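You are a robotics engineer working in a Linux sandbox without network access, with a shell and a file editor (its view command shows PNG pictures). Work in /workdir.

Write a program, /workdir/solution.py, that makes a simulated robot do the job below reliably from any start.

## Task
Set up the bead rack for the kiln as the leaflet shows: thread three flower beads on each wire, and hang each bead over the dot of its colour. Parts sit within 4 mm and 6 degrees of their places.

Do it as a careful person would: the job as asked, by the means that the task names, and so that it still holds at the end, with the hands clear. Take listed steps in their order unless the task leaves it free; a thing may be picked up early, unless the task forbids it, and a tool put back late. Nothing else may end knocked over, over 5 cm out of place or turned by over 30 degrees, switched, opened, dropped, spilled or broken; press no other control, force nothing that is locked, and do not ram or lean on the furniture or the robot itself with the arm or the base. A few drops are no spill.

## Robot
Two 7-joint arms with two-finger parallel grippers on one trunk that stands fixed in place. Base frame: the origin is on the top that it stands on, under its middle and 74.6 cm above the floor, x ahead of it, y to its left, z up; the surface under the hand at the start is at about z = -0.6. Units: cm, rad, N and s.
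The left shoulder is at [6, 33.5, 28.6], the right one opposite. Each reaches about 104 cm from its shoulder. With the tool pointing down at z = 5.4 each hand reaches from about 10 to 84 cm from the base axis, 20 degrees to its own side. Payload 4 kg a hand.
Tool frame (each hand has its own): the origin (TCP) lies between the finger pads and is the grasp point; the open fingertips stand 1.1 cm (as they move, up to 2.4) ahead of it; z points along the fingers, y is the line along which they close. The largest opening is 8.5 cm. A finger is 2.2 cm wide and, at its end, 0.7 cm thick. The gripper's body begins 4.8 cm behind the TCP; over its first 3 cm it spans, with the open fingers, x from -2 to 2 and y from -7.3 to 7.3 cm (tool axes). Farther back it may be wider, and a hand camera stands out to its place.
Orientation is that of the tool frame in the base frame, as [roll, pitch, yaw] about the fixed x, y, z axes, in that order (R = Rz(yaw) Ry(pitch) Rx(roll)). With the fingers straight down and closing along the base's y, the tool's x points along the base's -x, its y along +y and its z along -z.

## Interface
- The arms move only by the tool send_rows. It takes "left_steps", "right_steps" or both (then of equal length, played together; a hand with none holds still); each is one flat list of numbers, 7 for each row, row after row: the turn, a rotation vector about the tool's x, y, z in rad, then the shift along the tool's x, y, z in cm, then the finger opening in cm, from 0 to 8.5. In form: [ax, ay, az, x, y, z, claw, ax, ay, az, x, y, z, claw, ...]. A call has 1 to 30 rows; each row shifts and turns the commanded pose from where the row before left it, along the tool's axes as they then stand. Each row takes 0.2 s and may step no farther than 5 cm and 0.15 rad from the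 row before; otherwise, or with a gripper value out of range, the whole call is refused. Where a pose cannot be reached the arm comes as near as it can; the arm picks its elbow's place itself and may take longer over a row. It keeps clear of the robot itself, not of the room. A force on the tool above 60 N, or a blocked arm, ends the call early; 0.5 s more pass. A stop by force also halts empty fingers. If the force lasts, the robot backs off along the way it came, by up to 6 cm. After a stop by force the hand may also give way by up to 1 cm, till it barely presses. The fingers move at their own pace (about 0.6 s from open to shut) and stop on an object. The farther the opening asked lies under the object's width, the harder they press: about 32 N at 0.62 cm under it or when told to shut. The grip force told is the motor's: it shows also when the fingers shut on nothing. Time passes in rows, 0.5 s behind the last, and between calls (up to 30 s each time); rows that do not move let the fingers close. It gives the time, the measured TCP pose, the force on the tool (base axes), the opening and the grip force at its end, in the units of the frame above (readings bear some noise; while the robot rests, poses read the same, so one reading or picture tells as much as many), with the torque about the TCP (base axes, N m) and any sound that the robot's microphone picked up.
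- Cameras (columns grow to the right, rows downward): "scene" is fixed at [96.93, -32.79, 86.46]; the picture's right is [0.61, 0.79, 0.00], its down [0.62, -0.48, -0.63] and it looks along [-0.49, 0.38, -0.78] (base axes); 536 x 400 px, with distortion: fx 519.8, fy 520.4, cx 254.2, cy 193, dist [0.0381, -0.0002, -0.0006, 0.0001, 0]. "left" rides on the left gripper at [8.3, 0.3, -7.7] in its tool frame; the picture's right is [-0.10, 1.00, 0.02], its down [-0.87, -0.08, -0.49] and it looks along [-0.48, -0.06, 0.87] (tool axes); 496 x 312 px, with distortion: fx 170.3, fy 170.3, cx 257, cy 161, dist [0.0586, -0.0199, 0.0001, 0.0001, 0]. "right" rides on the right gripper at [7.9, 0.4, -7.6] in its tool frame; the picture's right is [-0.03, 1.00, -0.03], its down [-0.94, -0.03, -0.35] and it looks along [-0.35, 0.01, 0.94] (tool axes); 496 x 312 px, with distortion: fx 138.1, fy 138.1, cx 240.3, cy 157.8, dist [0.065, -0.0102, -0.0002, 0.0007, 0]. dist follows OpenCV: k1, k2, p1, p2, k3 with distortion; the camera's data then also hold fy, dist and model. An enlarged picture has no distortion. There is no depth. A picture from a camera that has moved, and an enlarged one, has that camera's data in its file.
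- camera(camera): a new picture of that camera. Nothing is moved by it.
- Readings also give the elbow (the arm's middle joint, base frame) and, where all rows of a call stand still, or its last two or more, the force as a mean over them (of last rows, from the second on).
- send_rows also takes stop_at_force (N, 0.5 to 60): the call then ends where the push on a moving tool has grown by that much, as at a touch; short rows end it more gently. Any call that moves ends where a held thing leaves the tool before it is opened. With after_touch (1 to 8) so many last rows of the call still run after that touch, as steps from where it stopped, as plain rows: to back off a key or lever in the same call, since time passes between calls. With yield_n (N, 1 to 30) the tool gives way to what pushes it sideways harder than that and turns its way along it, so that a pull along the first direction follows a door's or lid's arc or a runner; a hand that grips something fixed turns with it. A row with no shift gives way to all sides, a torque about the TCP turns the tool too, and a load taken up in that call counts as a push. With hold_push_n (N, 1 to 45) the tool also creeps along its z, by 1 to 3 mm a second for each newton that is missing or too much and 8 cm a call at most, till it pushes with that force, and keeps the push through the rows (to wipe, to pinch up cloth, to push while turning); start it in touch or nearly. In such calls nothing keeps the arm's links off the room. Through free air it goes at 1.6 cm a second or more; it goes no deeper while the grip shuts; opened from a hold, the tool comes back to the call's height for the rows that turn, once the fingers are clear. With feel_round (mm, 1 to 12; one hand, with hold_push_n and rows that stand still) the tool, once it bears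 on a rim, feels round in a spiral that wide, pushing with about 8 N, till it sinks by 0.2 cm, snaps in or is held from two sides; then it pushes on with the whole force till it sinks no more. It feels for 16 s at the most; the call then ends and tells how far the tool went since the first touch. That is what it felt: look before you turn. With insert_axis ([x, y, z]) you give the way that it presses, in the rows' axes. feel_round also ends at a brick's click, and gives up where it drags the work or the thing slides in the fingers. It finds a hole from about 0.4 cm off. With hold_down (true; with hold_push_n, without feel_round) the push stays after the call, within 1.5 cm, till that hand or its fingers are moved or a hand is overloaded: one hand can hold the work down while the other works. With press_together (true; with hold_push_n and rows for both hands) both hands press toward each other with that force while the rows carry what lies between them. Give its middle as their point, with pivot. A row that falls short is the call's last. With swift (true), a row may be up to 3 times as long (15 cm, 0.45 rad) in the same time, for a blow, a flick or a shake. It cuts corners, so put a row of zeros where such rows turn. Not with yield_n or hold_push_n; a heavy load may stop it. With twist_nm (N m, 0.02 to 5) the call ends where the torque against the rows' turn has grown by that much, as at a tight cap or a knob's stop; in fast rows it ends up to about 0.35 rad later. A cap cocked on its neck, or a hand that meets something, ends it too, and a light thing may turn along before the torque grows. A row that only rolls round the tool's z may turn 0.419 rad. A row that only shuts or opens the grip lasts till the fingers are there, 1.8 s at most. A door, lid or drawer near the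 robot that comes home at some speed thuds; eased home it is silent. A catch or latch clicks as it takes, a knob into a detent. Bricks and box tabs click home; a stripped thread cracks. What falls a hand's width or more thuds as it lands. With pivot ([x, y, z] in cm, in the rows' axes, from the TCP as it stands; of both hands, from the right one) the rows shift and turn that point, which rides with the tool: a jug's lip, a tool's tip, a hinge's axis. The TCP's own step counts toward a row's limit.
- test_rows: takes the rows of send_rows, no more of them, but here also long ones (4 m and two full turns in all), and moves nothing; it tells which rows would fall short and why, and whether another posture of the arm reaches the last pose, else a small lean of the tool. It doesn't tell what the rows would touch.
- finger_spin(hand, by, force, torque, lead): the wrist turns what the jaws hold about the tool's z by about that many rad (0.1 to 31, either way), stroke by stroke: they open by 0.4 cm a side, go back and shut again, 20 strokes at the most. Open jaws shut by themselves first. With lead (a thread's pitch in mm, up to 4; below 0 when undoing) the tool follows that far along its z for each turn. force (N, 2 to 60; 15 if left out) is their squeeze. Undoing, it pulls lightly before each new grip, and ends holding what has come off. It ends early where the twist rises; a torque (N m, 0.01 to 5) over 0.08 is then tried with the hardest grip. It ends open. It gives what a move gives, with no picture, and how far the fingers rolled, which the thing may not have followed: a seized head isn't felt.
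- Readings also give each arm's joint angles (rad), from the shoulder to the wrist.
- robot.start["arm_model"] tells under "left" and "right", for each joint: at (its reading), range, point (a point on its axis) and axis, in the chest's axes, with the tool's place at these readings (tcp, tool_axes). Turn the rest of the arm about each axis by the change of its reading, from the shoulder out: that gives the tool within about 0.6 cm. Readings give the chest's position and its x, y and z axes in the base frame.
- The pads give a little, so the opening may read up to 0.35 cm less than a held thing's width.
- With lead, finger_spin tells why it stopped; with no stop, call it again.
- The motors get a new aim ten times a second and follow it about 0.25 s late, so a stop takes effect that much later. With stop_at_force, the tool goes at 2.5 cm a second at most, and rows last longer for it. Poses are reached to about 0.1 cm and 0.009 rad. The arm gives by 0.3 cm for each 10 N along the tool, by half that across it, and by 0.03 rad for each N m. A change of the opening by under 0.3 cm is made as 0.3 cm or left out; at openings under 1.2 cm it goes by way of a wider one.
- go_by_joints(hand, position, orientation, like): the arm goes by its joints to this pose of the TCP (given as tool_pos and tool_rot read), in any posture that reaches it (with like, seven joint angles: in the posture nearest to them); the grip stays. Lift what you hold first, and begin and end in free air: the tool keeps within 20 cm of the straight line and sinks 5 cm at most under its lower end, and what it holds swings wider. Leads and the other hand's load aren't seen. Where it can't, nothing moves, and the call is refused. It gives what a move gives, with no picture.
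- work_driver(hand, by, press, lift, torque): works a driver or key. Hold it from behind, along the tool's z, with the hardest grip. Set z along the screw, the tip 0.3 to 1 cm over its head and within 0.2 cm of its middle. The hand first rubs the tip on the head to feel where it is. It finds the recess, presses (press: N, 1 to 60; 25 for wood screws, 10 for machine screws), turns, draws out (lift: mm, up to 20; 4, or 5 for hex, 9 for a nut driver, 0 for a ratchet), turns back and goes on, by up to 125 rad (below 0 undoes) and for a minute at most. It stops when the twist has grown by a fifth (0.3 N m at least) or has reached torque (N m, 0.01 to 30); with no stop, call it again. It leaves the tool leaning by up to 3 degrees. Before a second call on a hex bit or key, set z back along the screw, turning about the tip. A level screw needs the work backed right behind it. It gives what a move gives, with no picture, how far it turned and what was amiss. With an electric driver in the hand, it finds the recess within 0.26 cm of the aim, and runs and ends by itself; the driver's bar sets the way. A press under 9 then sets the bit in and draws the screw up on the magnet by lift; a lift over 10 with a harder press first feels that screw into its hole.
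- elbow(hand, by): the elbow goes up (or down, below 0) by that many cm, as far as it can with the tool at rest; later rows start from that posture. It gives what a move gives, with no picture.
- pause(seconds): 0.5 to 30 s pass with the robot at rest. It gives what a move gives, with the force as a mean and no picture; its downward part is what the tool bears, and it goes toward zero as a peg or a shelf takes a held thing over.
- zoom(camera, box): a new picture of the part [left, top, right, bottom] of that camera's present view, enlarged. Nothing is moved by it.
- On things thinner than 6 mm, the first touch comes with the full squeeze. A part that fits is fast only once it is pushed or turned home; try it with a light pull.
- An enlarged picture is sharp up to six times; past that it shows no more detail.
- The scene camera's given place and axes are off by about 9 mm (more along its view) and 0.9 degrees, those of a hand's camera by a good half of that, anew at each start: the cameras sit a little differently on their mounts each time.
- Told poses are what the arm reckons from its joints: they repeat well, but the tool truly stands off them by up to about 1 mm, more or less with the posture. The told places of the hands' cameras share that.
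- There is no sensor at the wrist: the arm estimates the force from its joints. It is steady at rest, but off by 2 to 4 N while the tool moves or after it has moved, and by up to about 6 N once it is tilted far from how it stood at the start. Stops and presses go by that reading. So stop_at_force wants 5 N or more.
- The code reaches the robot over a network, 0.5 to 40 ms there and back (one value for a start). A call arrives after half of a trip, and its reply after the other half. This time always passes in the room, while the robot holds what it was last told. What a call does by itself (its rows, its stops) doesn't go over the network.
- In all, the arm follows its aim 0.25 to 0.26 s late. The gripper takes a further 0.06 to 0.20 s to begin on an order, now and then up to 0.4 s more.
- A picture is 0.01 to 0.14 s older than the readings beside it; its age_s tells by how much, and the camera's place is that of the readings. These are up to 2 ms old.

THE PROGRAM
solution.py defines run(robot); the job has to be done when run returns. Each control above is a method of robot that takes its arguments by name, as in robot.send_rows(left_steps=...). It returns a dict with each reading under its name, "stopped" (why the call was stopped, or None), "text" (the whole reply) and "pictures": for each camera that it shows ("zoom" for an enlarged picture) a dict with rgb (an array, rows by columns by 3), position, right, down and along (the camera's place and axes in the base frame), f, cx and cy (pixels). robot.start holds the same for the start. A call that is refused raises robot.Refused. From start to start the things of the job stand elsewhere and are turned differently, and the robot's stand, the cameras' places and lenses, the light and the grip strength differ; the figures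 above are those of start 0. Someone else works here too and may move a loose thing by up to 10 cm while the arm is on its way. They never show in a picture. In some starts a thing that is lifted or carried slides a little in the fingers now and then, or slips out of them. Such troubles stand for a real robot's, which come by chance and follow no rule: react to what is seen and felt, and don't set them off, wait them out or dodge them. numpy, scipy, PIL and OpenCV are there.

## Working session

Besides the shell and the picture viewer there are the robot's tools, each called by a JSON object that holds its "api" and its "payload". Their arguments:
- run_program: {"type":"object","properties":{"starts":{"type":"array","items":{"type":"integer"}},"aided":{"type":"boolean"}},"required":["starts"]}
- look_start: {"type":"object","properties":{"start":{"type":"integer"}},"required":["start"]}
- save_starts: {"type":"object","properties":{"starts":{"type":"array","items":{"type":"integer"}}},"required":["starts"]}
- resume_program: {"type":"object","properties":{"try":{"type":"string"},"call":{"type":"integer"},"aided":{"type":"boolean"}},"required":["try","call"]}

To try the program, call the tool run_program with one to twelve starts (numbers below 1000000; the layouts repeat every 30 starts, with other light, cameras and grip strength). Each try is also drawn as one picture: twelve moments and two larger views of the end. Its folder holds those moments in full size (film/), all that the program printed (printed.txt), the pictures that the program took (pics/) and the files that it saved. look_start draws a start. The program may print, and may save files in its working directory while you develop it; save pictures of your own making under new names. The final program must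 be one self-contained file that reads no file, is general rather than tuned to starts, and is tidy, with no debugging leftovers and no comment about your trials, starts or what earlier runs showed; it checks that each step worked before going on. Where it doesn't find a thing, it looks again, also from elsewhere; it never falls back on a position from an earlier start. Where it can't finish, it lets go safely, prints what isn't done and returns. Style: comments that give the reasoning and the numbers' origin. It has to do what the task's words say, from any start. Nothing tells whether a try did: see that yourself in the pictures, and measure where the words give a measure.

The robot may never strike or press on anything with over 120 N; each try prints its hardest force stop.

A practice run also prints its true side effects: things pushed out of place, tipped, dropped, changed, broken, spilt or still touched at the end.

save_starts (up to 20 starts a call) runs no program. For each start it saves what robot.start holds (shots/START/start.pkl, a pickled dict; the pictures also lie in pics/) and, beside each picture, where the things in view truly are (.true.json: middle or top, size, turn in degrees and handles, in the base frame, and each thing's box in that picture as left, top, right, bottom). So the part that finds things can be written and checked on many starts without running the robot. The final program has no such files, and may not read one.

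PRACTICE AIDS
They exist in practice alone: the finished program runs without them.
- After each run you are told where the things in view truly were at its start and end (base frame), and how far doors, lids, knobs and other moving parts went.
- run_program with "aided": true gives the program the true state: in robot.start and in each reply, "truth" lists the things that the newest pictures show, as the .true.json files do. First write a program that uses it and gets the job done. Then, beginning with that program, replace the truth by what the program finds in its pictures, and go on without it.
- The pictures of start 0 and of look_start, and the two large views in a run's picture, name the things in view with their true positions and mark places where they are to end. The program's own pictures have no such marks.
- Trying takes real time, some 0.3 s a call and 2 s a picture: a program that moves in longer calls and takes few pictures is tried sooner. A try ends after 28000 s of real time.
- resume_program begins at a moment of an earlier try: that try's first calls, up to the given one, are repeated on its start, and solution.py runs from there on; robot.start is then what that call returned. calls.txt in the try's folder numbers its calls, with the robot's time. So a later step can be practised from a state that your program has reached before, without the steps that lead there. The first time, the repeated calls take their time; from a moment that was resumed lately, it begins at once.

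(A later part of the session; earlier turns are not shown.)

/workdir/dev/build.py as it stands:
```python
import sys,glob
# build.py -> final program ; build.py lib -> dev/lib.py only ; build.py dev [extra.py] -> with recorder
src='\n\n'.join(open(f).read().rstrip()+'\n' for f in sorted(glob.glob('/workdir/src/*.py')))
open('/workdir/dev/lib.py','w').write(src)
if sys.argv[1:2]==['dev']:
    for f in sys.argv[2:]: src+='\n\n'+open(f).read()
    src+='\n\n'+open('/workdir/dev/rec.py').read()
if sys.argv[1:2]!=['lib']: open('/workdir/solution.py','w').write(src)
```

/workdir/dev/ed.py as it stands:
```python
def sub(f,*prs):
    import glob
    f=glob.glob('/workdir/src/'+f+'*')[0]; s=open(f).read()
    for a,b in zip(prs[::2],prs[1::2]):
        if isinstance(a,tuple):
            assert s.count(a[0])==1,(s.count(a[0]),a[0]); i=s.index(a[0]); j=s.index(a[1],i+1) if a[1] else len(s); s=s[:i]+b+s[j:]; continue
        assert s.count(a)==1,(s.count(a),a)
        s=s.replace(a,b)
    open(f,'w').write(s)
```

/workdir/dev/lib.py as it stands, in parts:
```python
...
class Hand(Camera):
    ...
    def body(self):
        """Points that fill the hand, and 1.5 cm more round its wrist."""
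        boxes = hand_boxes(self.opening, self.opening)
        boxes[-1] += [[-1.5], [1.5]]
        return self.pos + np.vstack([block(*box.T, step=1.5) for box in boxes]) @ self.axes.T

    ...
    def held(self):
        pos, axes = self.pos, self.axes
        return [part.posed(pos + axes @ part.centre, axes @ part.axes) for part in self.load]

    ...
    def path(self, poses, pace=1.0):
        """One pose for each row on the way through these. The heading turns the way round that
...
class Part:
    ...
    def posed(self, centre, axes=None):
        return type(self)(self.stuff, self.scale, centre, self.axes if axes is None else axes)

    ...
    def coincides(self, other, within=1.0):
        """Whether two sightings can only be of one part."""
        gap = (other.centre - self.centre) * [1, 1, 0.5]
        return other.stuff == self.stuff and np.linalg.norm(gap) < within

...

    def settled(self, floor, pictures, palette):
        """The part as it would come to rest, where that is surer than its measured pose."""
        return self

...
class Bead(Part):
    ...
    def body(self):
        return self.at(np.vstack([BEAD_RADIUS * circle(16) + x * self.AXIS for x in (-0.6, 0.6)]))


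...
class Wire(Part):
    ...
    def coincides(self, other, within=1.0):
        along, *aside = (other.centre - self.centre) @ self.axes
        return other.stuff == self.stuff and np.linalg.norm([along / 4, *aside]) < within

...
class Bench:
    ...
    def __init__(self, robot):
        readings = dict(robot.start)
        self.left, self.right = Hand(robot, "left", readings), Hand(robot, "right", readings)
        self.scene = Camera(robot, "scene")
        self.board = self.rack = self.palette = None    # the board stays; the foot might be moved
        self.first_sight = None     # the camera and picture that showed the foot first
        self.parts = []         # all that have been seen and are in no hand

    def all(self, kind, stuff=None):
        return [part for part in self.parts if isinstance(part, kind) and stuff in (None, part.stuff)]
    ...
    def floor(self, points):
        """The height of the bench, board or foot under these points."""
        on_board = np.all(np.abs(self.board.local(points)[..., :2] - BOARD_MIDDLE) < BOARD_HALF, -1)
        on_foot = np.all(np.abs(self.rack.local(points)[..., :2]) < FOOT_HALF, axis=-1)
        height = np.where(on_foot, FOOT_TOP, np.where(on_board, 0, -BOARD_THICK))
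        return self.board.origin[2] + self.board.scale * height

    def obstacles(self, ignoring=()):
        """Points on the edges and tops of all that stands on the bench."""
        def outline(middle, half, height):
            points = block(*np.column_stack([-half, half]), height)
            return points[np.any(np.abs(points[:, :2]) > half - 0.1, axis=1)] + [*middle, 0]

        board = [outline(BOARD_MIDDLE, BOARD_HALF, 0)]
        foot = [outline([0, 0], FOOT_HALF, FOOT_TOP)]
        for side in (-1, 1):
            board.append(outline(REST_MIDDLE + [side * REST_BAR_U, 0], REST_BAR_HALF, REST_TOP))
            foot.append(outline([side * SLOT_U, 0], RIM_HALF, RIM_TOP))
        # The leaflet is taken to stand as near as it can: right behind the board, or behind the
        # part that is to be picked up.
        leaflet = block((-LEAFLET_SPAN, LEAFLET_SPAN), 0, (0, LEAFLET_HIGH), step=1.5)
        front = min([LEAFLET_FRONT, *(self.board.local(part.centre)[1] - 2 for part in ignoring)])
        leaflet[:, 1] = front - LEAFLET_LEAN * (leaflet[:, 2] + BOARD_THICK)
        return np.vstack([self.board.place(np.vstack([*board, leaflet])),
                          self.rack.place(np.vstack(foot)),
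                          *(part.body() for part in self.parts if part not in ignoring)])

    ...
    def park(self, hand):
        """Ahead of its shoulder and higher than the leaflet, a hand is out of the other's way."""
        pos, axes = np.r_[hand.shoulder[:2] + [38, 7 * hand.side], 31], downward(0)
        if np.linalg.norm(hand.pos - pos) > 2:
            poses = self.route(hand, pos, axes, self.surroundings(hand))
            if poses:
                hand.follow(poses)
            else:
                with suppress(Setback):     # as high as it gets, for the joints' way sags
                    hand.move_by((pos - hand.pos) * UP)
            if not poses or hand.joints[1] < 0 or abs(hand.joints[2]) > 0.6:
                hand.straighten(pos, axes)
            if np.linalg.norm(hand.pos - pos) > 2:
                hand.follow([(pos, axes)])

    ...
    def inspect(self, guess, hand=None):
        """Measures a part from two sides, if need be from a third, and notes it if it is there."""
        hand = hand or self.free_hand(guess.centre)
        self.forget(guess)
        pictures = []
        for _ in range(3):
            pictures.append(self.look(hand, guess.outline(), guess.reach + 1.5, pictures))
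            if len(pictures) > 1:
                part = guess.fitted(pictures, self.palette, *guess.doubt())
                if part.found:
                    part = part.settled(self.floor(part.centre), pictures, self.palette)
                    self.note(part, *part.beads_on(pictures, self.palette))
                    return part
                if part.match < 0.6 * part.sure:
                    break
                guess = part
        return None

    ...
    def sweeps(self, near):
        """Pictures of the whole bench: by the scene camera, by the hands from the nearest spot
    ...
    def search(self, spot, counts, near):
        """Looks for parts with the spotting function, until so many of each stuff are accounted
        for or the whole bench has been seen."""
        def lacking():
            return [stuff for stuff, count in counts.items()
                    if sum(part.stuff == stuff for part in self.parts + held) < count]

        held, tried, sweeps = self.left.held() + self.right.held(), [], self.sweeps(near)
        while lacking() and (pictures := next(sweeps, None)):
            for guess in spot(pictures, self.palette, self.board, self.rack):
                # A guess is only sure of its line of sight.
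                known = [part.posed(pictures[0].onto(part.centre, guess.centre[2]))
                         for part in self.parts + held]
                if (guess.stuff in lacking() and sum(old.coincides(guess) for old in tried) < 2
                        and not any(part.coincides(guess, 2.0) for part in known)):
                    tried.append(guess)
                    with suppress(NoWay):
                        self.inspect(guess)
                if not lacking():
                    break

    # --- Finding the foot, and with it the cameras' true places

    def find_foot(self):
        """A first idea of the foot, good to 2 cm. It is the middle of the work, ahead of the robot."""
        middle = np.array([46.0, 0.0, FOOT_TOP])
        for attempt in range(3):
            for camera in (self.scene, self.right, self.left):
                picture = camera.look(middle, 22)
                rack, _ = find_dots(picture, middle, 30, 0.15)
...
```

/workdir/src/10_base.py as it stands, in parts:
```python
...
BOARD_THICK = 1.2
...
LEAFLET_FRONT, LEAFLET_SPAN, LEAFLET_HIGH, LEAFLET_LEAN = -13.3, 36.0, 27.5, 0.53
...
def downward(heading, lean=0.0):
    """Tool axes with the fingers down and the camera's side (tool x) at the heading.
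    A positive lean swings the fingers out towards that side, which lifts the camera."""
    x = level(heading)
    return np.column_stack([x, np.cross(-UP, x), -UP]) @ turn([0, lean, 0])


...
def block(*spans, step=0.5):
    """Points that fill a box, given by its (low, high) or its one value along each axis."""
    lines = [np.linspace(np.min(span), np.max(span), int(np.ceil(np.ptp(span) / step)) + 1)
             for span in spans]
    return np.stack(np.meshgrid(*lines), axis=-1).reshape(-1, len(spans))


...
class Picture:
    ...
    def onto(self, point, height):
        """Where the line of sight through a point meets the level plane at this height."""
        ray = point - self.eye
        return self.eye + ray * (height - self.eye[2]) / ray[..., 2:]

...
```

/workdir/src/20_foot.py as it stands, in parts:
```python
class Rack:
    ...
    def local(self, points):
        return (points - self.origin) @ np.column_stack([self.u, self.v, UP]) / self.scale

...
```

```bash
cd /workdir && python3 - <<'E'
import sys; sys.path.insert(0,'dev')
from ed import sub
sub('30','''    def settled(self, floor, pictures, palette):
        """The part as it would''','''    def credible(self, floor):
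        """Whether to believe in a part that was found like this over a floor of this height."""
        return self.found

    def settled(self, floor, pictures, palette):
        """The part as it would''',
'''    def settled(self, floor, pictures, palette):
        # A bead may overhang''','''    def credible(self, floor):
        # A narrow strip of reddish bench can match by 0.8, but not as a bead that rests on it.
        return self.match > self.sure + min(0.3 * abs(self.body()[:, 2].min() - floor), 0.23)

    def settled(self, floor, pictures, palette):
        # A bead may overhang''')
sub('40',('''        # part that is to be picked up.
''','''        return np.vstack([self.board.place'''),'''        # part that is to be picked up. A roof from its top edge keeps the hands from going behind it.
        span = -LEAFLET_SPAN, LEAFLET_SPAN
        leaflet = np.vstack([block(span, 0, (0, LEAFLET_HIGH), step=1.5),
                             block(span, (-30, 0), LEAFLET_HIGH, step=4)])
        front = min([LEAFLET_FRONT, *(self.board.local(part.centre)[1] - 2 for part in ignoring)])
        leaflet[:, 1] += front - LEAFLET_LEAN * (leaflet[:, 2] + BOARD_THICK)
''',
'''        pos, axes = np.r_[hand.shoulder[:2] + [38, 7 * hand.side], 31], downward(0)
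''','''        height = self.board.origin[2] + LEAFLET_HIGH + 4
        pos, axes = np.r_[hand.shoulder[:2] + [38, 7 * hand.side], height], downward(0)
''',
'''                if part.found:
                    part = part.settled''','''                if part.credible(self.floor(part.centre)):
                    part = part.settled''',
'''        self.parts = []         # all that have been seen and are in no hand
''','''        self.parts = []         # all that have been seen and are in no hand
        self.duds = []          # what looked like a part from afar, and was none
''',
('''        held, tried, sweeps =''','''    # --- Finding the foot'''),'''        held, sweeps = self.left.held() + self.right.held(), self.sweeps(near)
        earlier = len(self.duds)
        while lacking() and (pictures := next(sweeps, None)):
            # Three duds are enough for one picture, and two for one place in one search.
            enough = len(self.duds) + 3
            for guess in sorted(spot(pictures, self.palette, self.board, self.rack),
                                key=lambda guess: sum(map(guess.coincides, self.duds))):
                # A guess is only sure of its line of sight.
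                known = [part.posed(pictures[0].onto(part.centre, guess.centre[2]))
                         for part in self.parts + held]
                if (guess.stuff in lacking() and len(self.duds) < enough
                        and sum(map(guess.coincides, self.duds[earlier:])) < 2
                        and not any(part.coincides(guess, 2.0) for part in known)):
                    self.duds.append(guess)
                    with suppress(NoWay):
                        if self.inspect(guess):
                            self.duds.pop()

''')
E
sed -n 340,680p src/50_job.py
```

```text
    def row_of(self, wire):
        """The row in whose notches a wire hangs, if any."""
        for row in range(3):
            goal = self.notches(row)
            if (np.all(np.abs((wire.centre - goal.centre) @ goal.axes) < [3.5, 0.6, 0.8])
                    and abs(wire.axis @ goal.axis) > np.cos(0.1)):
                return row
        return None

    def wire_in(self, row):
        return next((wire for wire in self.all(Wire) if self.row_of(wire) == row), None)

    def strung(self, row):
        beads = sorted(self.riders(self.wire_in(row)), key=self.notches(row).along)
        return [bead.stuff for bead in beads] == self.order(row)

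    def next_wire(self, row):
        """The wire that was begun for this row, else the one that is most in the way of beads."""
        done = [self.wire_in(other) for other in range(3) if self.strung(other)]
        wires = [wire for wire in self.all(Wire) if wire not in done]
        if not wires:
            raise Setback("a wire is nowhere to be seen")
        blocked = [bead for bead in self.loose()
                   if any(wire.hinders(bead) for wire in wires) and self.effort(bead) == 2]
        return max(wires, key=lambda wire: (self.row_of(wire) == row, len(self.riders(wire)),
                                            sum(map(wire.hinders, blocked)), wire.centre @ self.board.v))

    def threadable(self, load, row):
        """Whether a wire and its beads, given in tool axes, are held as threading needs it:
        square, well between the pads, behind its middle and behind beads in the right order."""
        wire, beads = load[0], sorted(load[1:], key=lambda bead: bead.centre[0])
        depth = fingertip(0) - wire.centre[2] + wire.centre[0] * wire.axis[2] / wire.axis[0]
        return (abs(wire.axis[2]) < 0.2 and depth > 0.25 and wire.centre[0] > WIRE_GRIP - 1.1
                and all(bead.centre[0] > 0 for bead in beads)
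                and [bead.stuff for bead in beads] == self.order(row)[:len(beads)])

    def take_wire(self, wire, row):
        """Grips a wire, if possible fit for threading."""
        load = [wire, *self.riders(wire)]
        places = [-WIRE_GRIP, *np.linspace(-5.7, 5.7, 20)]      # all lie between the plates
        grips = [(cost + 15 * (not self.threadable([each.seen_from(*pose) for each in load], row)), *pose)
                 for cost, *pose in self.lengthwise_grips(self.left, wire, places, (0.6, 0.35, 0.08))]
        try:
            self.take(self.left, wire, grips, 2 * WIRE_RADIUS * wire.scale, 1.15)
        except NoWay:
            if self.row_of(wire) is not None:
                raise
            self.drag(wire)
        if len(load) > 1 and self.threadable(self.left.load, row):
            self.offer_wire()       # this gathers the beads at the fingers
        elif len(load) > 1:
            self.shed_beads(1)
            self.shed_beads(-1)

    def shed_beads(self, end):
        """Lets the beads on one side of the left hand's fingers slide off the wire, gently: that
        end is dipped to the board, where they stop, and then drawn out of them."""
        left = self.left
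        wire, *beads = left.load
        staying = [bead for bead in beads if end * bead.centre[0] < 0]
        if staying == beads:
            return

        def dipped(pos, axes, slope=0.8):
            point, tilted = wire.at([end * wire.reach, 0, 0]), axes @ turn([0, -end * slope, 0])
            return np.r_[(pos + axes @ point)[:2], self.board.origin[2] + 1.1] - tilted @ point, tilted

        boxes, points = hand_boxes(left.opening, 0), self.surroundings(left)
        pos, axes = self.go(left, [(cost, *pose) for cost, *pose in self.free_places(left)
                                   if left.reaches(*dipped(*pose))
                                   and self.clearance(boxes, *dipped(*pose), points) > 1])
        left.follow([dipped(pos, axes, slope) for slope in np.linspace(0.2, 0.8, 13)], 0.3)
        self.trouble = left.held()[0].at([end * wire.reach, 0, 0])
        left.load = [wire, *staying]
        left.move_by(3 * UP - 8 * end * axes @ wire.axis, 0.1)

    def offer_wire(self):
        """Holds the wire up for threading, unless it already is."""
        wire = self.left.held()[0]
        if wire.axis[2] < np.sin(WIRE_SLOPE - 0.2):
            options = []
            for heading in np.arange(-2.0, -0.7, 0.15):
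                axis = np.cos(WIRE_SLOPE) * level(heading) + np.sin(WIRE_SLOPE) * UP
                middle = self.station() - axis * wire.reach * wire.scale
                askew = abs(heading - bearing(-self.board.u))
                options.append((askew, *self.left.pose_for(middle, frame(axis))))
            self.go(self.left, options, pace=0.6)

    def thread(self):
        """Puts the right hand's bead over the tip of the left hand's wire, and lets it slide down."""
        left, right = self.left, self.right
        wire, *riders = left.held()
        tip, gripped = Tip(wire.stuff, wire.scale, wire.centre, wire.axes), right.load[0]

        def before_tip(gap):
            middle = tip.at([tip.reach + BEAD_THICK / 2 + gap, 0, 0])
            return right.pose_for(middle, frame(tip.axis, np.cross(tip.axis, UP)))

        # The camera cannot tell a bead that slid sideways in the fingers from one that slid
        # forward, which is harmless. So half of what it sees is believed, then all, then none.
        for trust in (0.5, 1, 0):
            self.go(right, [(0, *before_tip(3.2))])
            picture = right.look(tip.at([tip.reach + 1.5, 0, 0]), 5)
            tip = tip.fitted([picture], self.palette, tip.axes.T[::2] * [[3], [1]],
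                             [0.2 * left.axes[:, 1]])
            bead = gripped.posed(right.pos + right.axes @ gripped.centre, right.axes @ gripped.axes)
            seen = bead.fitted([picture], self.palette, right.axes.T[:2] * [[1.2], [0.3]])
            slid = (seen.centre - bead.centre) @ right.axes[:, 0]
            if not tip.found or seen.match < seen.sure_close or abs(slid) > 0.8:
                raise Setback("the bead or the wire has shifted in the fingers")
            right.load = [gripped.posed(gripped.centre + [trust * slid, 0, 0])]
            right.settle(*before_tip(0.9))
            # It goes 3.5 cm past the tip, which keeps the tip 2 cm short of the palm.
            if right.feel(-5.7 * tip.axis, 0.4) < 2.5 and not left.has_lost_load():
                break
            right.follow([before_tip(3.2)])
        else:
            raise Setback("the bead does not go over the wire's tip")
        if np.linalg.norm(tip.at([10, 0, 0]) - wire.at([10, 0, 0])) > 0.6:      # twice the error
            left.hold([wire.posed(tip.centre, tip.axes), *riders])
        right.load = []
        right.grip(right.opening + 1.2)
        right.move_by(8 * tip.axis)

    def has_arrived(self, colour):
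        """Whether a new bead has come down the offered wire. It should rest on the fingers,
        1.1 cm from the grip, or on the bead before it."""
        left = self.left
        wire, *riders = left.held()
        first = (1.1 - left.load[0].centre[0] / left.load[0].axis[0]) / wire.scale + BEAD_THICK / 2
        beads = [Bead(stuff, wire.scale, wire.at([first + index * BEAD_THICK, 0, 0]), wire.axes)
                 for index, stuff in enumerate([*(bead.stuff for bead in riders), colour])]
        seen = beads[-1].fitted([left.look(beads[-1].centre, 3.5)], self.palette,
                                wire.axes.T * [[1.5], [0.5], [0.5]], [0.3 * wire.axes[:, 1]])
        self.trouble = wire.at([wire.reach, 0, 0])
        if seen.match > seen.sure_close:
            left.hold([wire, *beads])
        return seen.match > seen.sure_close

    def hang_wire(self, row):
        """Lays the left hand's wire in a row's notches, and sees what it carries."""
        left, count = self.left, len(self.left.load) - 1

        def pose():
            goal = self.notches(row)
            return left.pose_for(goal.centre + 0.1 * UP, goal.axes)

        self.go(left, [(0, *pose())], HOVER, pace=0.6)
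        self.check_foot(left)
        pos, axes = pose()
        left.settle(pos + (NOTCH_DEEP + 0.3) * UP, axes)
        left.feel(pos - left.pos)
        self.release(left, 1.4)
        self.measure_row(row, count)

    def string_row(self, row):
        """Threads a wire and hangs it. Each round does what is next as things then stand."""
        left = self.left
        for _ in range(24):
            if self.strung(row):
                return
            if left.load and not self.threadable(left.load, row):
                self.hang_wire(row)     # on the rack it can be gripped properly
            wire = None if left.load else self.next_wire(row)
            done = [bead.stuff for bead in self.riders(wire) + left.load[1:]]
            wanted = [colour for colour in self.order(row) if colour not in done]
            if not all(map(self.loose, wanted)):
                if left.load:
                    self.hang_wire(row)     # to search with both hands
                raise Setback("a bead is missing")
            choice = [min(((self.effort(bead), np.linalg.norm(bead.centre - self.rack.origin), bead)
                           for bead in self.loose(colour)), key=lambda rated: rated[:2])
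                      for colour in wanted]
            awkward = [bead for effort, _, bead in choice if effort]
            if awkward:
                self.make_handy(awkward[0], row)
            elif wire:
                self.take_wire(wire, row)
            elif wanted:
                self.offer_wire()
                self.take_bead(self.right, choice[0][2])
                self.thread()
                if not self.has_arrived(wanted[0]):
                    self.hang_wire(row)
                    raise Setback("a bead did not come down the wire")
            else:
                self.hang_wire(row)
        raise Setback("the beads keep getting out of hand")

    # --- Spacing the beads on the rack

    def measure_row(self, row, count=3):
        """Notes the hung wire and its beads as a new picture shows them. If that lacks any of
        them, it looks again from other sides."""
        goal, pictures = self.notches(row), []
        for _ in range(3):
            pictures.append(self.look(self.left, goal.outline(), 11.5, pictures, self.parts))
            wire = goal.fitted(pictures[-1:], self.palette, goal.axes.T[:2] * [[3], [0.5]], [0.04 * UP])
            beads = wire.beads_on(pictures[-1:], self.palette)
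            self.forget(self.wire_in(row), *self.riders(self.wire_in(row)))
            if wire.found:
                self.note(wire, *beads)
                if len(beads) >= count:
                    return
        self.trouble = goal.centre
        raise Setback("a wire does not hang with its beads")

    def slide(self, place, way, width, lift):
        """Grips what is at a place on the rack, and moves it along its wire. Lifted just clear
        of what it rests on, it drags nothing along."""
        hand = self.left
        hand.asked = width + 0.65       # any wider, and a finger would brush the next row's beads
        grips = self.lengthwise_grips(hand, self.notches(0).posed(place), [0], [0.55])
        pos, axes = self.go(hand, grips, 2.5, ignoring=self.parts)
        hand.settle(pos + 2.5 * UP, axes)
        if hand.feel(pos - hand.pos, 0.5) < 0.3 and abs(hand.grip(width - 0.6) - width) < 0.3:
            hand.move_by(lift * UP)
            hand.feel(way, 0.5)
            hand.move_by(-lift * UP / 2)
        hand.grip(width + 0.65)
        hand.move_by(HOVER * UP)

    def space_row(self, row):
        """Slides beads, and the wire if it has shifted, until a picture shows all in place."""
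        scale, u = self.rack.scale, self.rack.u
        thick, wall = BEAD_THICK * scale, (SLOT_U - PLATE_THICK / 2) * scale
        for _ in range(16):
            if not self.strung(row):
                raise Setback("the beads hang in the wrong order")
            wire = self.wire_in(row)
            beads = sorted(self.riders(wire), key=lambda bead: bead.centre @ u)
            drift, *places = [(part.centre - self.rack.origin) @ u for part in (wire, *beads)]
            drift *= abs(drift) > IN_PLACE
            # Beads go by the wire's middle, as they will ride along when the wire is put right.
            errors = drift + DOT_PITCH[0] * scale * np.array([-1, 0, 1]) - places
            faces = np.r_[-wall - thick / 2, places, wall + thick / 2]
            gaps = np.diff(faces) - thick
            # No step is so long that it could drag the wire's end (2 cm beyond) off a plate.
            steps = np.clip(errors, np.maximum(-2 - drift, -gaps[:3]), np.minimum(2 - drift, gaps[1:]))
            index = np.abs(steps).argmax()
            if abs(drift) > 0.9 or drift and abs(steps[index]) <= IN_PLACE:
                widest = faces[gaps.argmax():][:2].mean()
                self.slide(wire.centre + (widest - drift) * u, -drift * u, 2 * WIRE_RADIUS, 0.2)
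            elif abs(steps[index]) > IN_PLACE:
                # The fingers are wider than a bead, so they stand off from a close neighbour.
                aside = 0.85 * (int(gaps[index] < 1) - int(gaps[index + 1] < 1))
                place = beads[index].centre + aside * u
                place += (wire.centre - place) @ self.rack.v / 2 * self.rack.v
                self.slide(place, steps[index] * u, BEAD_WIDE * scale, BEAD_SAG)
            elif np.abs(errors).max() <= IN_PLACE:
                return
            self.measure_row(row)
        raise Setback("the beads do not come to rest over their dots")

    # --- The whole job

    def survey(self):
        self.calibrate()
        self.trouble = self.board.at(-20, -4)       # the plates are set out right of the foot

    def find_wires(self):
        """Measures the wires in the three grooves of their rest, from the same two pictures."""
        guesses = [Wire("steel", self.board.scale,
                        self.board.at(*REST_MIDDLE + [0, groove * REST_PITCH], WIRE_RESTING),
                        frame(-self.board.u)) for groove in (-1, 0, 1)]
        pictures = []
        for _ in range(2):
            outline = np.vstack([wire.outline() for wire in guesses])
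            pictures.append(self.look(self.left, outline, 11.5, pictures))
        for guess in guesses:
            wire = guess.fitted(pictures, self.palette, guess.axes.T[:2] * [[2.8], [0.6]], [0.04 * UP])
            if wire.found:
                self.note(wire)

    def make_row(self, row):
        if not self.all(Wire) and not self.left.load:
            self.find_wires()
        if not self.strung(row):
            self.search(spot_wires, {"steel": 3}, self.trouble)
            self.search(spot_beads, dict.fromkeys(COLOURS, 3), self.trouble)
            self.string_row(row)
        else:
            self.measure_row(row)
        self.space_row(row)

    def recover(self):
        """After a setback: writes off what was dropped, draws empty hands clear, and lays down
        a bead. A plate or wire stays in the hand, and its step goes on from there."""
        lost = []
        for hand in (self.right, self.left):
            if hand.has_lost_load():
                self.trouble, lost, hand.load = hand.pos, hand.load, []
        for hand in (self.right, self.left):
            if not hand.load and hand.pos[2] < 28:
                if hand.asked < hand.opening - 0.2:
                    hand.grip(hand.opening + 1)
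                hand.move_by(-5.5 * hand.axes[:, 2])    # also off the tip of a wire
            elif hand.load and isinstance(hand.load[0], Bead):
                self.set_down(hand)
        if lost and isinstance(lost[0], Bead) and self.left.load:
            self.has_arrived(lost[0].stuff)     # it may have been over the tip already
        if lost and isinstance(lost[0], Wire):      # it may have dropped into the notches
            self.suspects = [self.notches(row) for row in range(3) if not self.wire_in(row)]
        while self.suspects:
            self.inspect(self.suspects.pop())

    def persist(self, step, *arguments):
        """Does a step, taking it up again after setbacks. Tells whether it got done."""
        for _ in range(10):
            try:
                step(*arguments)
                return True
            except self.mishaps as setback:
                print(f"Setback: {setback}.")
                with suppress(*self.mishaps):
                    self.recover()
        return False

    def withdraw(self):
        for hand in (self.right, self.left):
            if hand.load:
                self.set_down(hand)
            self.park(hand)


def run(robot):
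    job = Job(robot)
    rows = list(enumerate(("near", "middle", "far")))
    steps = [("finding the rack", job.survey),
             ("the left plate", job.seat_plate, 1), ("the right plate", job.seat_plate, -1),
             *((f"the {name} wire", job.make_row, row) for row, name in rows),
             *((f"the last check of the {name} wire", job.make_row, row) for row, name in rows[:2])]
    while steps and job.persist(*steps[0][1:]):
        steps.pop(0)
    if job.rack and not job.persist(job.withdraw):
        steps.append(("clearing the hands",))
    print("Not done: " + ", ".join(step[0] for step in steps) if steps else "The rack is set up.")
```

```bash
cd /workdir && python3 - <<'E'
import sys; sys.path.insert(0,'dev')
from ed import sub
sub('40','''            # Three duds are enough for one picture, and two for one place in one search.
            enough = len(self.duds) + 3
''','''            # A few duds are enough for one view, and two for one place in one search.
            enough = len(self.duds) + 2 + len(pictures)
''')
E
python3 dev/build.py lib && cd dev && time python3 fake.py $(seq 0 29) 2>&1 | cut -c1-150
```

```text
0 t=527 cpu=14 near=4.5 OK 
1 t=520 cpu=11 near=3.0 OK 
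2 t=603 cpu=12 near=2.8 OK 
3 t=533 cpu=12 near=3.0 OK 
4 t=527 cpu=10 near=3.2 OK 
5 t=572 cpu=10 near=2.7 OK 
6 t=570 cpu=10 near=2.8 OK 
7 t=685 cpu=15 near=2.6 OK 
8 t=524 cpu=10 near=2.1 OK 
9 t=490 cpu=9 near=4.5 OK 
10 t=587 cpu=12 near=4.4 OK 
11 t=524 cpu=10 near=1.4 OK 
12 t=590 cpu=12 near=0.4 OK 
13 t=521 cpu=12 near=3.7 OK 
14 t=569 cpu=11 near=3.3 OK 
15 t=602 cpu=13 near=4.3 OK 
16 t=589 cpu=12 near=1.9 OK 
17 t=548 cpu=10 near=4.3 OK 
18 t=561 cpu=14 near=4.4 OK 
19 t=562 cpu=12 near=2.4 OK 
20 t=495 cpu=10 near=4.3 OK 
21 t=499 cpu=9 near=3.9 OK 
22 t=501 cpu=9 near=0.3 OK 
23 t=520 cpu=10 near=3.5 OK 
24 t=521 cpu=9 near=2.4 OK 
25 t=526 cpu=10 near=3.0 OK 
26 t=510 cpu=9 near=3.5 OK 
27 t=517 cpu=10 near=4.4 OK 
28 t=541 cpu=15 near=4.0 OK 
29 t=509 cpu=10 near=2.6 OK 
real	2m46.701s
user	5m29.984s
sys	0m0.493s
```

```bash
cd /workdir && cat src/15_hand.py; cat dev/resume.py; cat dev/build.py
```

```text
def hand_boxes(opening, closing):
    """The hand as boxes in tool axes (low and high corner), with what the fingers sweep as they
    shut from one opening to the other. Sizes are from the data sheet and from side views."""
    tip, inner, outer = fingertip(closing), closing / 2, opening / 2
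    finger = np.array([[[-1.1, inner, tip - 0.6], [1.1, outer + 0.7, tip]],
                       [[-1.1, inner, tip - 4.0], [1.1, outer + 1.45, tip - 0.6]],
                       [[-1.6, 0, -4.8], [1.6, outer + 3.4, tip - 4.0]]])       # knuckle
    mirrored = np.sort(finger * [1, -1, 1], axis=1)
    body = [[[-2, -7.3, -8.1], [2, 7.3, -4.8]],         # linkage
            [[-5.6, -4.8, -30], [9.9, 4.8, -8.0]]]      # wrist with the cameras
    return np.vstack([finger, mirrored, body])


class Hand(Camera):
    """One arm with its gripper and camera. Both hands share the dict of newest readings."""

    def __init__(self, robot, name, readings):
        super().__init__(robot, name)
        self.readings = readings
        self.asked = min(self.opening, 8.5)
        self.load, self.load_width = [], 0.0    # the held part and those on it, in tool axes
        eye, axes = told_pose(self.lens)
        self.mount = (eye - self.pos) @ self.axes, self.axes.T @ axes
        self.model = {key: np.array(value) for key, value in robot.start["arm_model"][name].items()}
        tcp, _, points, joint_axes = self.links(self.joints)
        self.shoulder = np.r_[points[0, :2], points[1, 2]]
        self.length = np.linalg.norm(tcp - points[5])
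        self.roll_sense = -np.sign(joint_axes[6] @ self.axes[:, 2])
        self.side = np.sign(self.shoulder[1])

    @property
    def pos(self):
        return np.array(self.readings[self.name + "_tool_pos"], float)

    @property
    def axes(self):
        return Rotation.from_euler("xyz", self.readings[self.name + "_tool_rot"]).as_matrix()

    @property
    def opening(self):
        return self.readings[self.name + "_opening"]

    @property
    def joints(self):
        return np.array(self.readings[self.name + "_joint angles"], float)

    def told(self):
        return self.pos + self.axes @ self.mount[0], self.axes @ self.mount[1]

    def body(self):
        """Points that fill the hand, and 1.5 cm more round its wrist."""
        boxes = hand_boxes(self.opening, self.opening)
        boxes[-1] += [[-1.5], [1.5]]
        return self.pos + np.vstack([block(*box.T, step=1.5) for box in boxes]) @ self.axes.T

    # --- What is held

    def hold(self, parts):
        """Notes that these parts, as they now stand, ride with the hand."""
        self.load = [part.seen_from(self.pos, self.axes) for part in parts]

    def held(self):
        pos, axes = self.pos, self.axes
        return [part.posed(pos + axes @ part.centre, axes @ part.axes) for part in self.load]

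    def has_lost_load(self):
        return bool(self.load) and self.opening < 0.4 * self.load_width

    def pose_for(self, centre, axes):
        """The hand's pose that gives the held part this one."""
        own = axes @ self.load[0].axes.T
        return centre - own @ self.load[0].centre, own

    # --- Planning

    def links(self, joints):
        """The tool's pose, and a point on each joint's axis and that axis, at these angles."""
        model = self.model
        origin = np.array(self.readings["chest position"], float)
        axes = np.array(self.readings["chest axes"], float).T
        points, joint_axes = [], []
        for point, axis, change in zip(model["point"], model["axis"], joints - model["at"]):
            points.append(origin + axes @ point)
            joint_axes.append(axes @ axis)
            axes = axes @ turn(axis * change)
            origin = points[-1] - axes @ point
        return (origin + axes @ model["tcp"], axes @ model["tool_axes"].T,
                np.array(points), np.array(joint_axes))

    def span(self, pos, axes):
        """The line from shoulder to wrist, which can be 24.3 to 73.5 cm long."""
        return pos - self.length * axes[:, 2] - self.shoulder

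    def posture(self, pos, axes):
        """The tool's lean (a rotation vector) and heading, and the bearing of the wrist from the
        shoulder. The last joint stands at about heading less bearing, and ends at 3.05 rad."""
        lean, outward = swing(-UP, axes[:, 2]), bearing(self.span(pos, axes))
        return lean, outward + wrap(bearing(turn(-lean) @ axes[:, 0]) - outward), outward

    def reaches(self, pos, axes):
        """A quick first test, with a margin."""
        _, heading, outward = self.posture(pos, axes)
        return 26 < np.linalg.norm(self.span(pos, axes)) < 72 and abs(heading - outward) < 2.7

    def path(self, poses, pace=1.0):
        """One pose for each row on the way through these. The heading turns the way round that
        the last joint allows."""
        pos = self.pos
        lean, heading, outward = self.posture(pos, self.axes)
        wound = outward + self.roll_sense * self.joints[6]
        heading = wound + wrap(heading - wound)
        path = []
        for goal, goal_axes in poses:
            goal_lean, goal_heading, _ = self.posture(goal, goal_axes)
            angle = np.linalg.norm(goal_lean - lean) + abs(goal_heading - heading)
            count = int(max(np.linalg.norm(goal - pos) / ROW_SHIFT / pace, angle / ROW_TURN)) + 1
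            for share in np.arange(1, count + 1) / count:
                path.append((pos + share * (goal - pos),
                             turn(lean + share * (goal_lean - lean))
                             @ downward(heading + share * (goal_heading - heading))))
            pos, lean, heading = goal, goal_lean, goal_heading
        return path

    def rows(self, path):
        before = [(self.pos, self.axes), *path]
        return [[*rotation(axes.T @ goal_axes), *((goal - pos) @ axes), self.asked]
                for (pos, axes), (goal, goal_axes) in zip(before, path)]

    def steps(self, rows):
        return {self.name + "_steps": [float(number) for row in rows for number in row]}

    def nearer(self, joints, pos, axes, lift=False):
        """One step of the joints towards a pose, by the arm's own rule: it changes them as little
        as it can. Also gives the joints' places, and how far the elbow stands out of the upright
        plane through shoulder and wrist. Lifting the elbow brings that down to 4 cm."""
        tcp, tool_axes, points, joint_axes = self.links(joints)
        lever = np.hstack([np.cross(joint_axes, tcp - points) / 100, joint_axes]).T
        miss = np.r_[(pos - tcp) / 100, rotation(axes @ tool_axes.T)]
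        normal = unit(np.cross(UP, points[5] - self.shoulder))
        swivel = (points[3] - self.shoulder) @ normal
        if lift:
            sway = np.cross(joint_axes, points[3] - points) @ normal * (np.arange(7) < 3)
            lever = np.vstack([lever, sway / 100])
            miss = np.r_[miss, (np.clip(swivel, -4, 4) - swivel) / 100]
        change = lever.T @ np.linalg.solve(lever @ lever.T + 1e-5 * np.eye(len(miss)), miss)
        return joints + change / max(1, np.abs(change).max() / 0.3), points, abs(swivel)

    def rehearse(self, path):
        """Cuts a path into legs between which the elbow has to be lifted, for nothing else keeps
        it off the walls. Also tells whether the arm has room and its joints have range."""
        joints, legs, fits = self.joints, [[]], True
        low, high = self.model["range"].T.copy()
        low[1] = -0.15      # below that the elbow swings out behind, where a wall may be too
        low[4], high[4] = -2.2, 2.2     # beyond that the wrist has flipped over, and stays so
        low, high = np.minimum(low + 0.03, joints - 0.01), np.maximum(high - 0.03, joints + 0.01)
        _, points, swivel = self.nearer(joints, self.pos, self.axes)
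        room = np.maximum(self.side * points[:, 1] + 1, np.repeat([ELBOW_ROOM, WRIST_ROOM], [4, 3]))
        for pose in path:
            if swivel > 12 or swivel > 6 and self.side * points[3, 1] > ELBOW_ROOM - 6:
                legs.append([])
                resting = self.links(joints)[:2]
                for _ in range(10):
                    joints = self.nearer(joints, *resting, lift=True)[0]
            for _ in range(2):
                joints, points, swivel = self.nearer(joints, *pose)
            legs[-1].append(pose)
            fits &= np.all((low < joints) & (joints < high) & (self.side * points[:, 1] < room))
        return legs, fits

    def can_follow(self, path):
        if not self.rehearse(path)[1]:
            return False
        # The robot knows best where it would meet itself; it takes longer rows for that.
        stride = len(path) // ROWS_A_CALL + 1
        reply = self.robot.test_rows(**self.steps(self.rows(path[::-stride][::-1])))
        return "fall short" not in reply["text"]

    # --- Moving

    def send(self, rows, **options):
        """Plays rows, and tells why they were stopped, if they were."""
        for first in range(0, len(rows), ROWS_A_CALL):
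            reply = self.robot.send_rows(**self.steps(rows[first:first + ROWS_A_CALL]), **options)
            self.readings.update(reply)
            if self.has_lost_load():
                raise Setback(f"a part slipped out of the {self.name} hand")
            if "out of reach" in reply["text"]:
                raise Setback(f"the {self.name} hand could not reach")
            if reply["stopped"]:
                return reply["stopped"]
        return None

    def follow(self, poses, pace=1.0):
        for index, leg in enumerate(self.rehearse(self.path(poses, pace))[0]):
            if index:
                with suppress(self.robot.Refused):
                    self.readings.update(self.robot.elbow(hand=self.name, by=20))
            stopped = self.send(self.rows(leg))
            if stopped or leg and np.linalg.norm(self.pos - leg[-1][0]) > 1.0:
                raise Setback(f"the {self.name} hand did not get there ({stopped or 'fell short'})")

    def settle(self, pos, axes):
        """Moves end 1 mm off, at times 2 mm; this makes the worse ones good."""
        for _ in range(3):
            askew = np.linalg.norm(rotation(self.axes.T @ axes))
            if np.linalg.norm(self.pos - pos) > 0.13 or askew > 0.012:
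                self.follow([(pos, axes)])

    def feel(self, way, step=0.3):
        """Creeps this far, and tells how much of it was left undone by a touch."""
        goal = self.pos + way
        path = self.path([(goal, self.axes)], step / ROW_SHIFT)
        touched = self.send(self.rows(path), stop_at_force=TOUCH_N)
        return (goal - self.pos) @ unit(way) if touched else 0.0

    def move_by(self, way, pace=1.0):
        self.follow([(self.pos + way, self.axes)], pace)

    def grip(self, opening):
        """Sets the fingers, and gives the opening that they came to."""
        self.asked = float(np.clip(opening, 0, 8.5))
        self.send([[0, 0, 0, 0, 0, 0, self.asked]])
        return self.opening

    def straighten(self, pos, axes):
        """Goes by the joints to a pose with the camera outward, and the elbow over the line from
        shoulder to wrist. From there every joint has room either way."""
        facing = self.model["axis"][0, 2] * bearing(pos - self.shoulder)
        with suppress(self.robot.Refused):      # then the rehearsals work round the posture
            self.readings.update(self.robot.go_by_joints(
                hand=self.name, position=pos.tolist(),
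                orientation=Rotation.from_matrix(axes).as_euler("xyz").tolist(),
                like=[float(facing), 0.3, 0, 1.5, 0, 1.3, 0]))
# resume.py RUN CALL [extra.py...] : dev build that takes up the state of that run at that call
import sys,pickle,os
P=pickle.load(open('/workdir/runs/%s/log.pkl'%sys.argv[1],'rb')); X=P['extra']; k=int(sys.argv[2])-X.get('offset',0)
sys.path.insert(0,'/workdir/dev'); from data import Run; r=Run(sys.argv[1]); X['cast']=r.cast(); X['pal']=r.pal.__dict__
S=dict({k:X[k] for k in('corr','cast','pal','rack','board','parts')},trouble=None,hands=[]); S.update(P['log'][k-1].get('state',{}))
open('/tmp/resume_part.py','w').write("""
import pickle
OFFSET=%s
_S=pickle.loads(%r)
def _survey(s):
    up=lambda L:[globals()[p[0]](*p[1:5]) for p in L]
    s.rack,s.board=Rack(*_S['rack']),Rack(*_S['board']); s.palette=Palette.__new__(Palette); s.palette.__dict__=_S['pal']; s.parts=up(_S['parts'])
    for c in(s.left,s.right,s.scene): c.correction=_S['corr'][c.name]; c.cast=_S['cast'].get(c.name,c.cast)
    for h,(l,w,a) in zip((s.left,s.right),_S['hands']): h.load,h.load_width,h.asked=up(l),w,a
    s.trouble=s.rack.origin if _S['trouble'] is None else _S['trouble']
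    if globals().get('AFTER'): AFTER(s)
    else: s.recover()
Job.survey=_survey
_ci=Camera.__init__
def _cinit(s,robot,name):
    if name not in robot.start.setdefault('pictures',{}): robot.start['pictures'][name]=robot.camera(camera=name)['pictures'][name]
    robot.start.setdefault('arm_model',_AM); _ci(s,robot,name)
Camera.__init__=_cinit
_AM=pickle.loads(%r)
"""%(sys.argv[2],pickle.dumps(S),pickle.dumps(P['start']['arm_model'])))
os.system('cd /workdir && python3 dev/build.py dev dev/opt.py /tmp/resume_part.py '+' '.join(sys.argv[3:]))
import sys,glob
# build.py -> final program ; build.py lib -> dev/lib.py only ; build.py dev [extra.py] -> with recorder
src='\n\n'.join(open(f).read().rstrip()+'\n' for f in sorted(glob.glob('/workdir/src/*.py')))
open('/workdir/dev/lib.py','w').write(src)
if sys.argv[1:2]==['dev']:
    for f in sys.argv[2:]: src+='\n\n'+open(f).read()
    src+='\n\n'+open('/workdir/dev/rec.py').read()
if sys.argv[1:2]!=['lib']: open('/workdir/solution.py','w').write(src)
```

```bash
cd /workdir && cat dev/opt.py && python3 dev/build.py dev dev/opt.py && rm -rf /tmp/src_v5 && cp -r src /tmp/src_v5 && df -h /workdir | tail -1 && du -sh runs
```

```text
MAXNOTES=4; LIMIT=1300
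/dev/vda        252G  3.5G   78G   5% /
2.0G	runs
```

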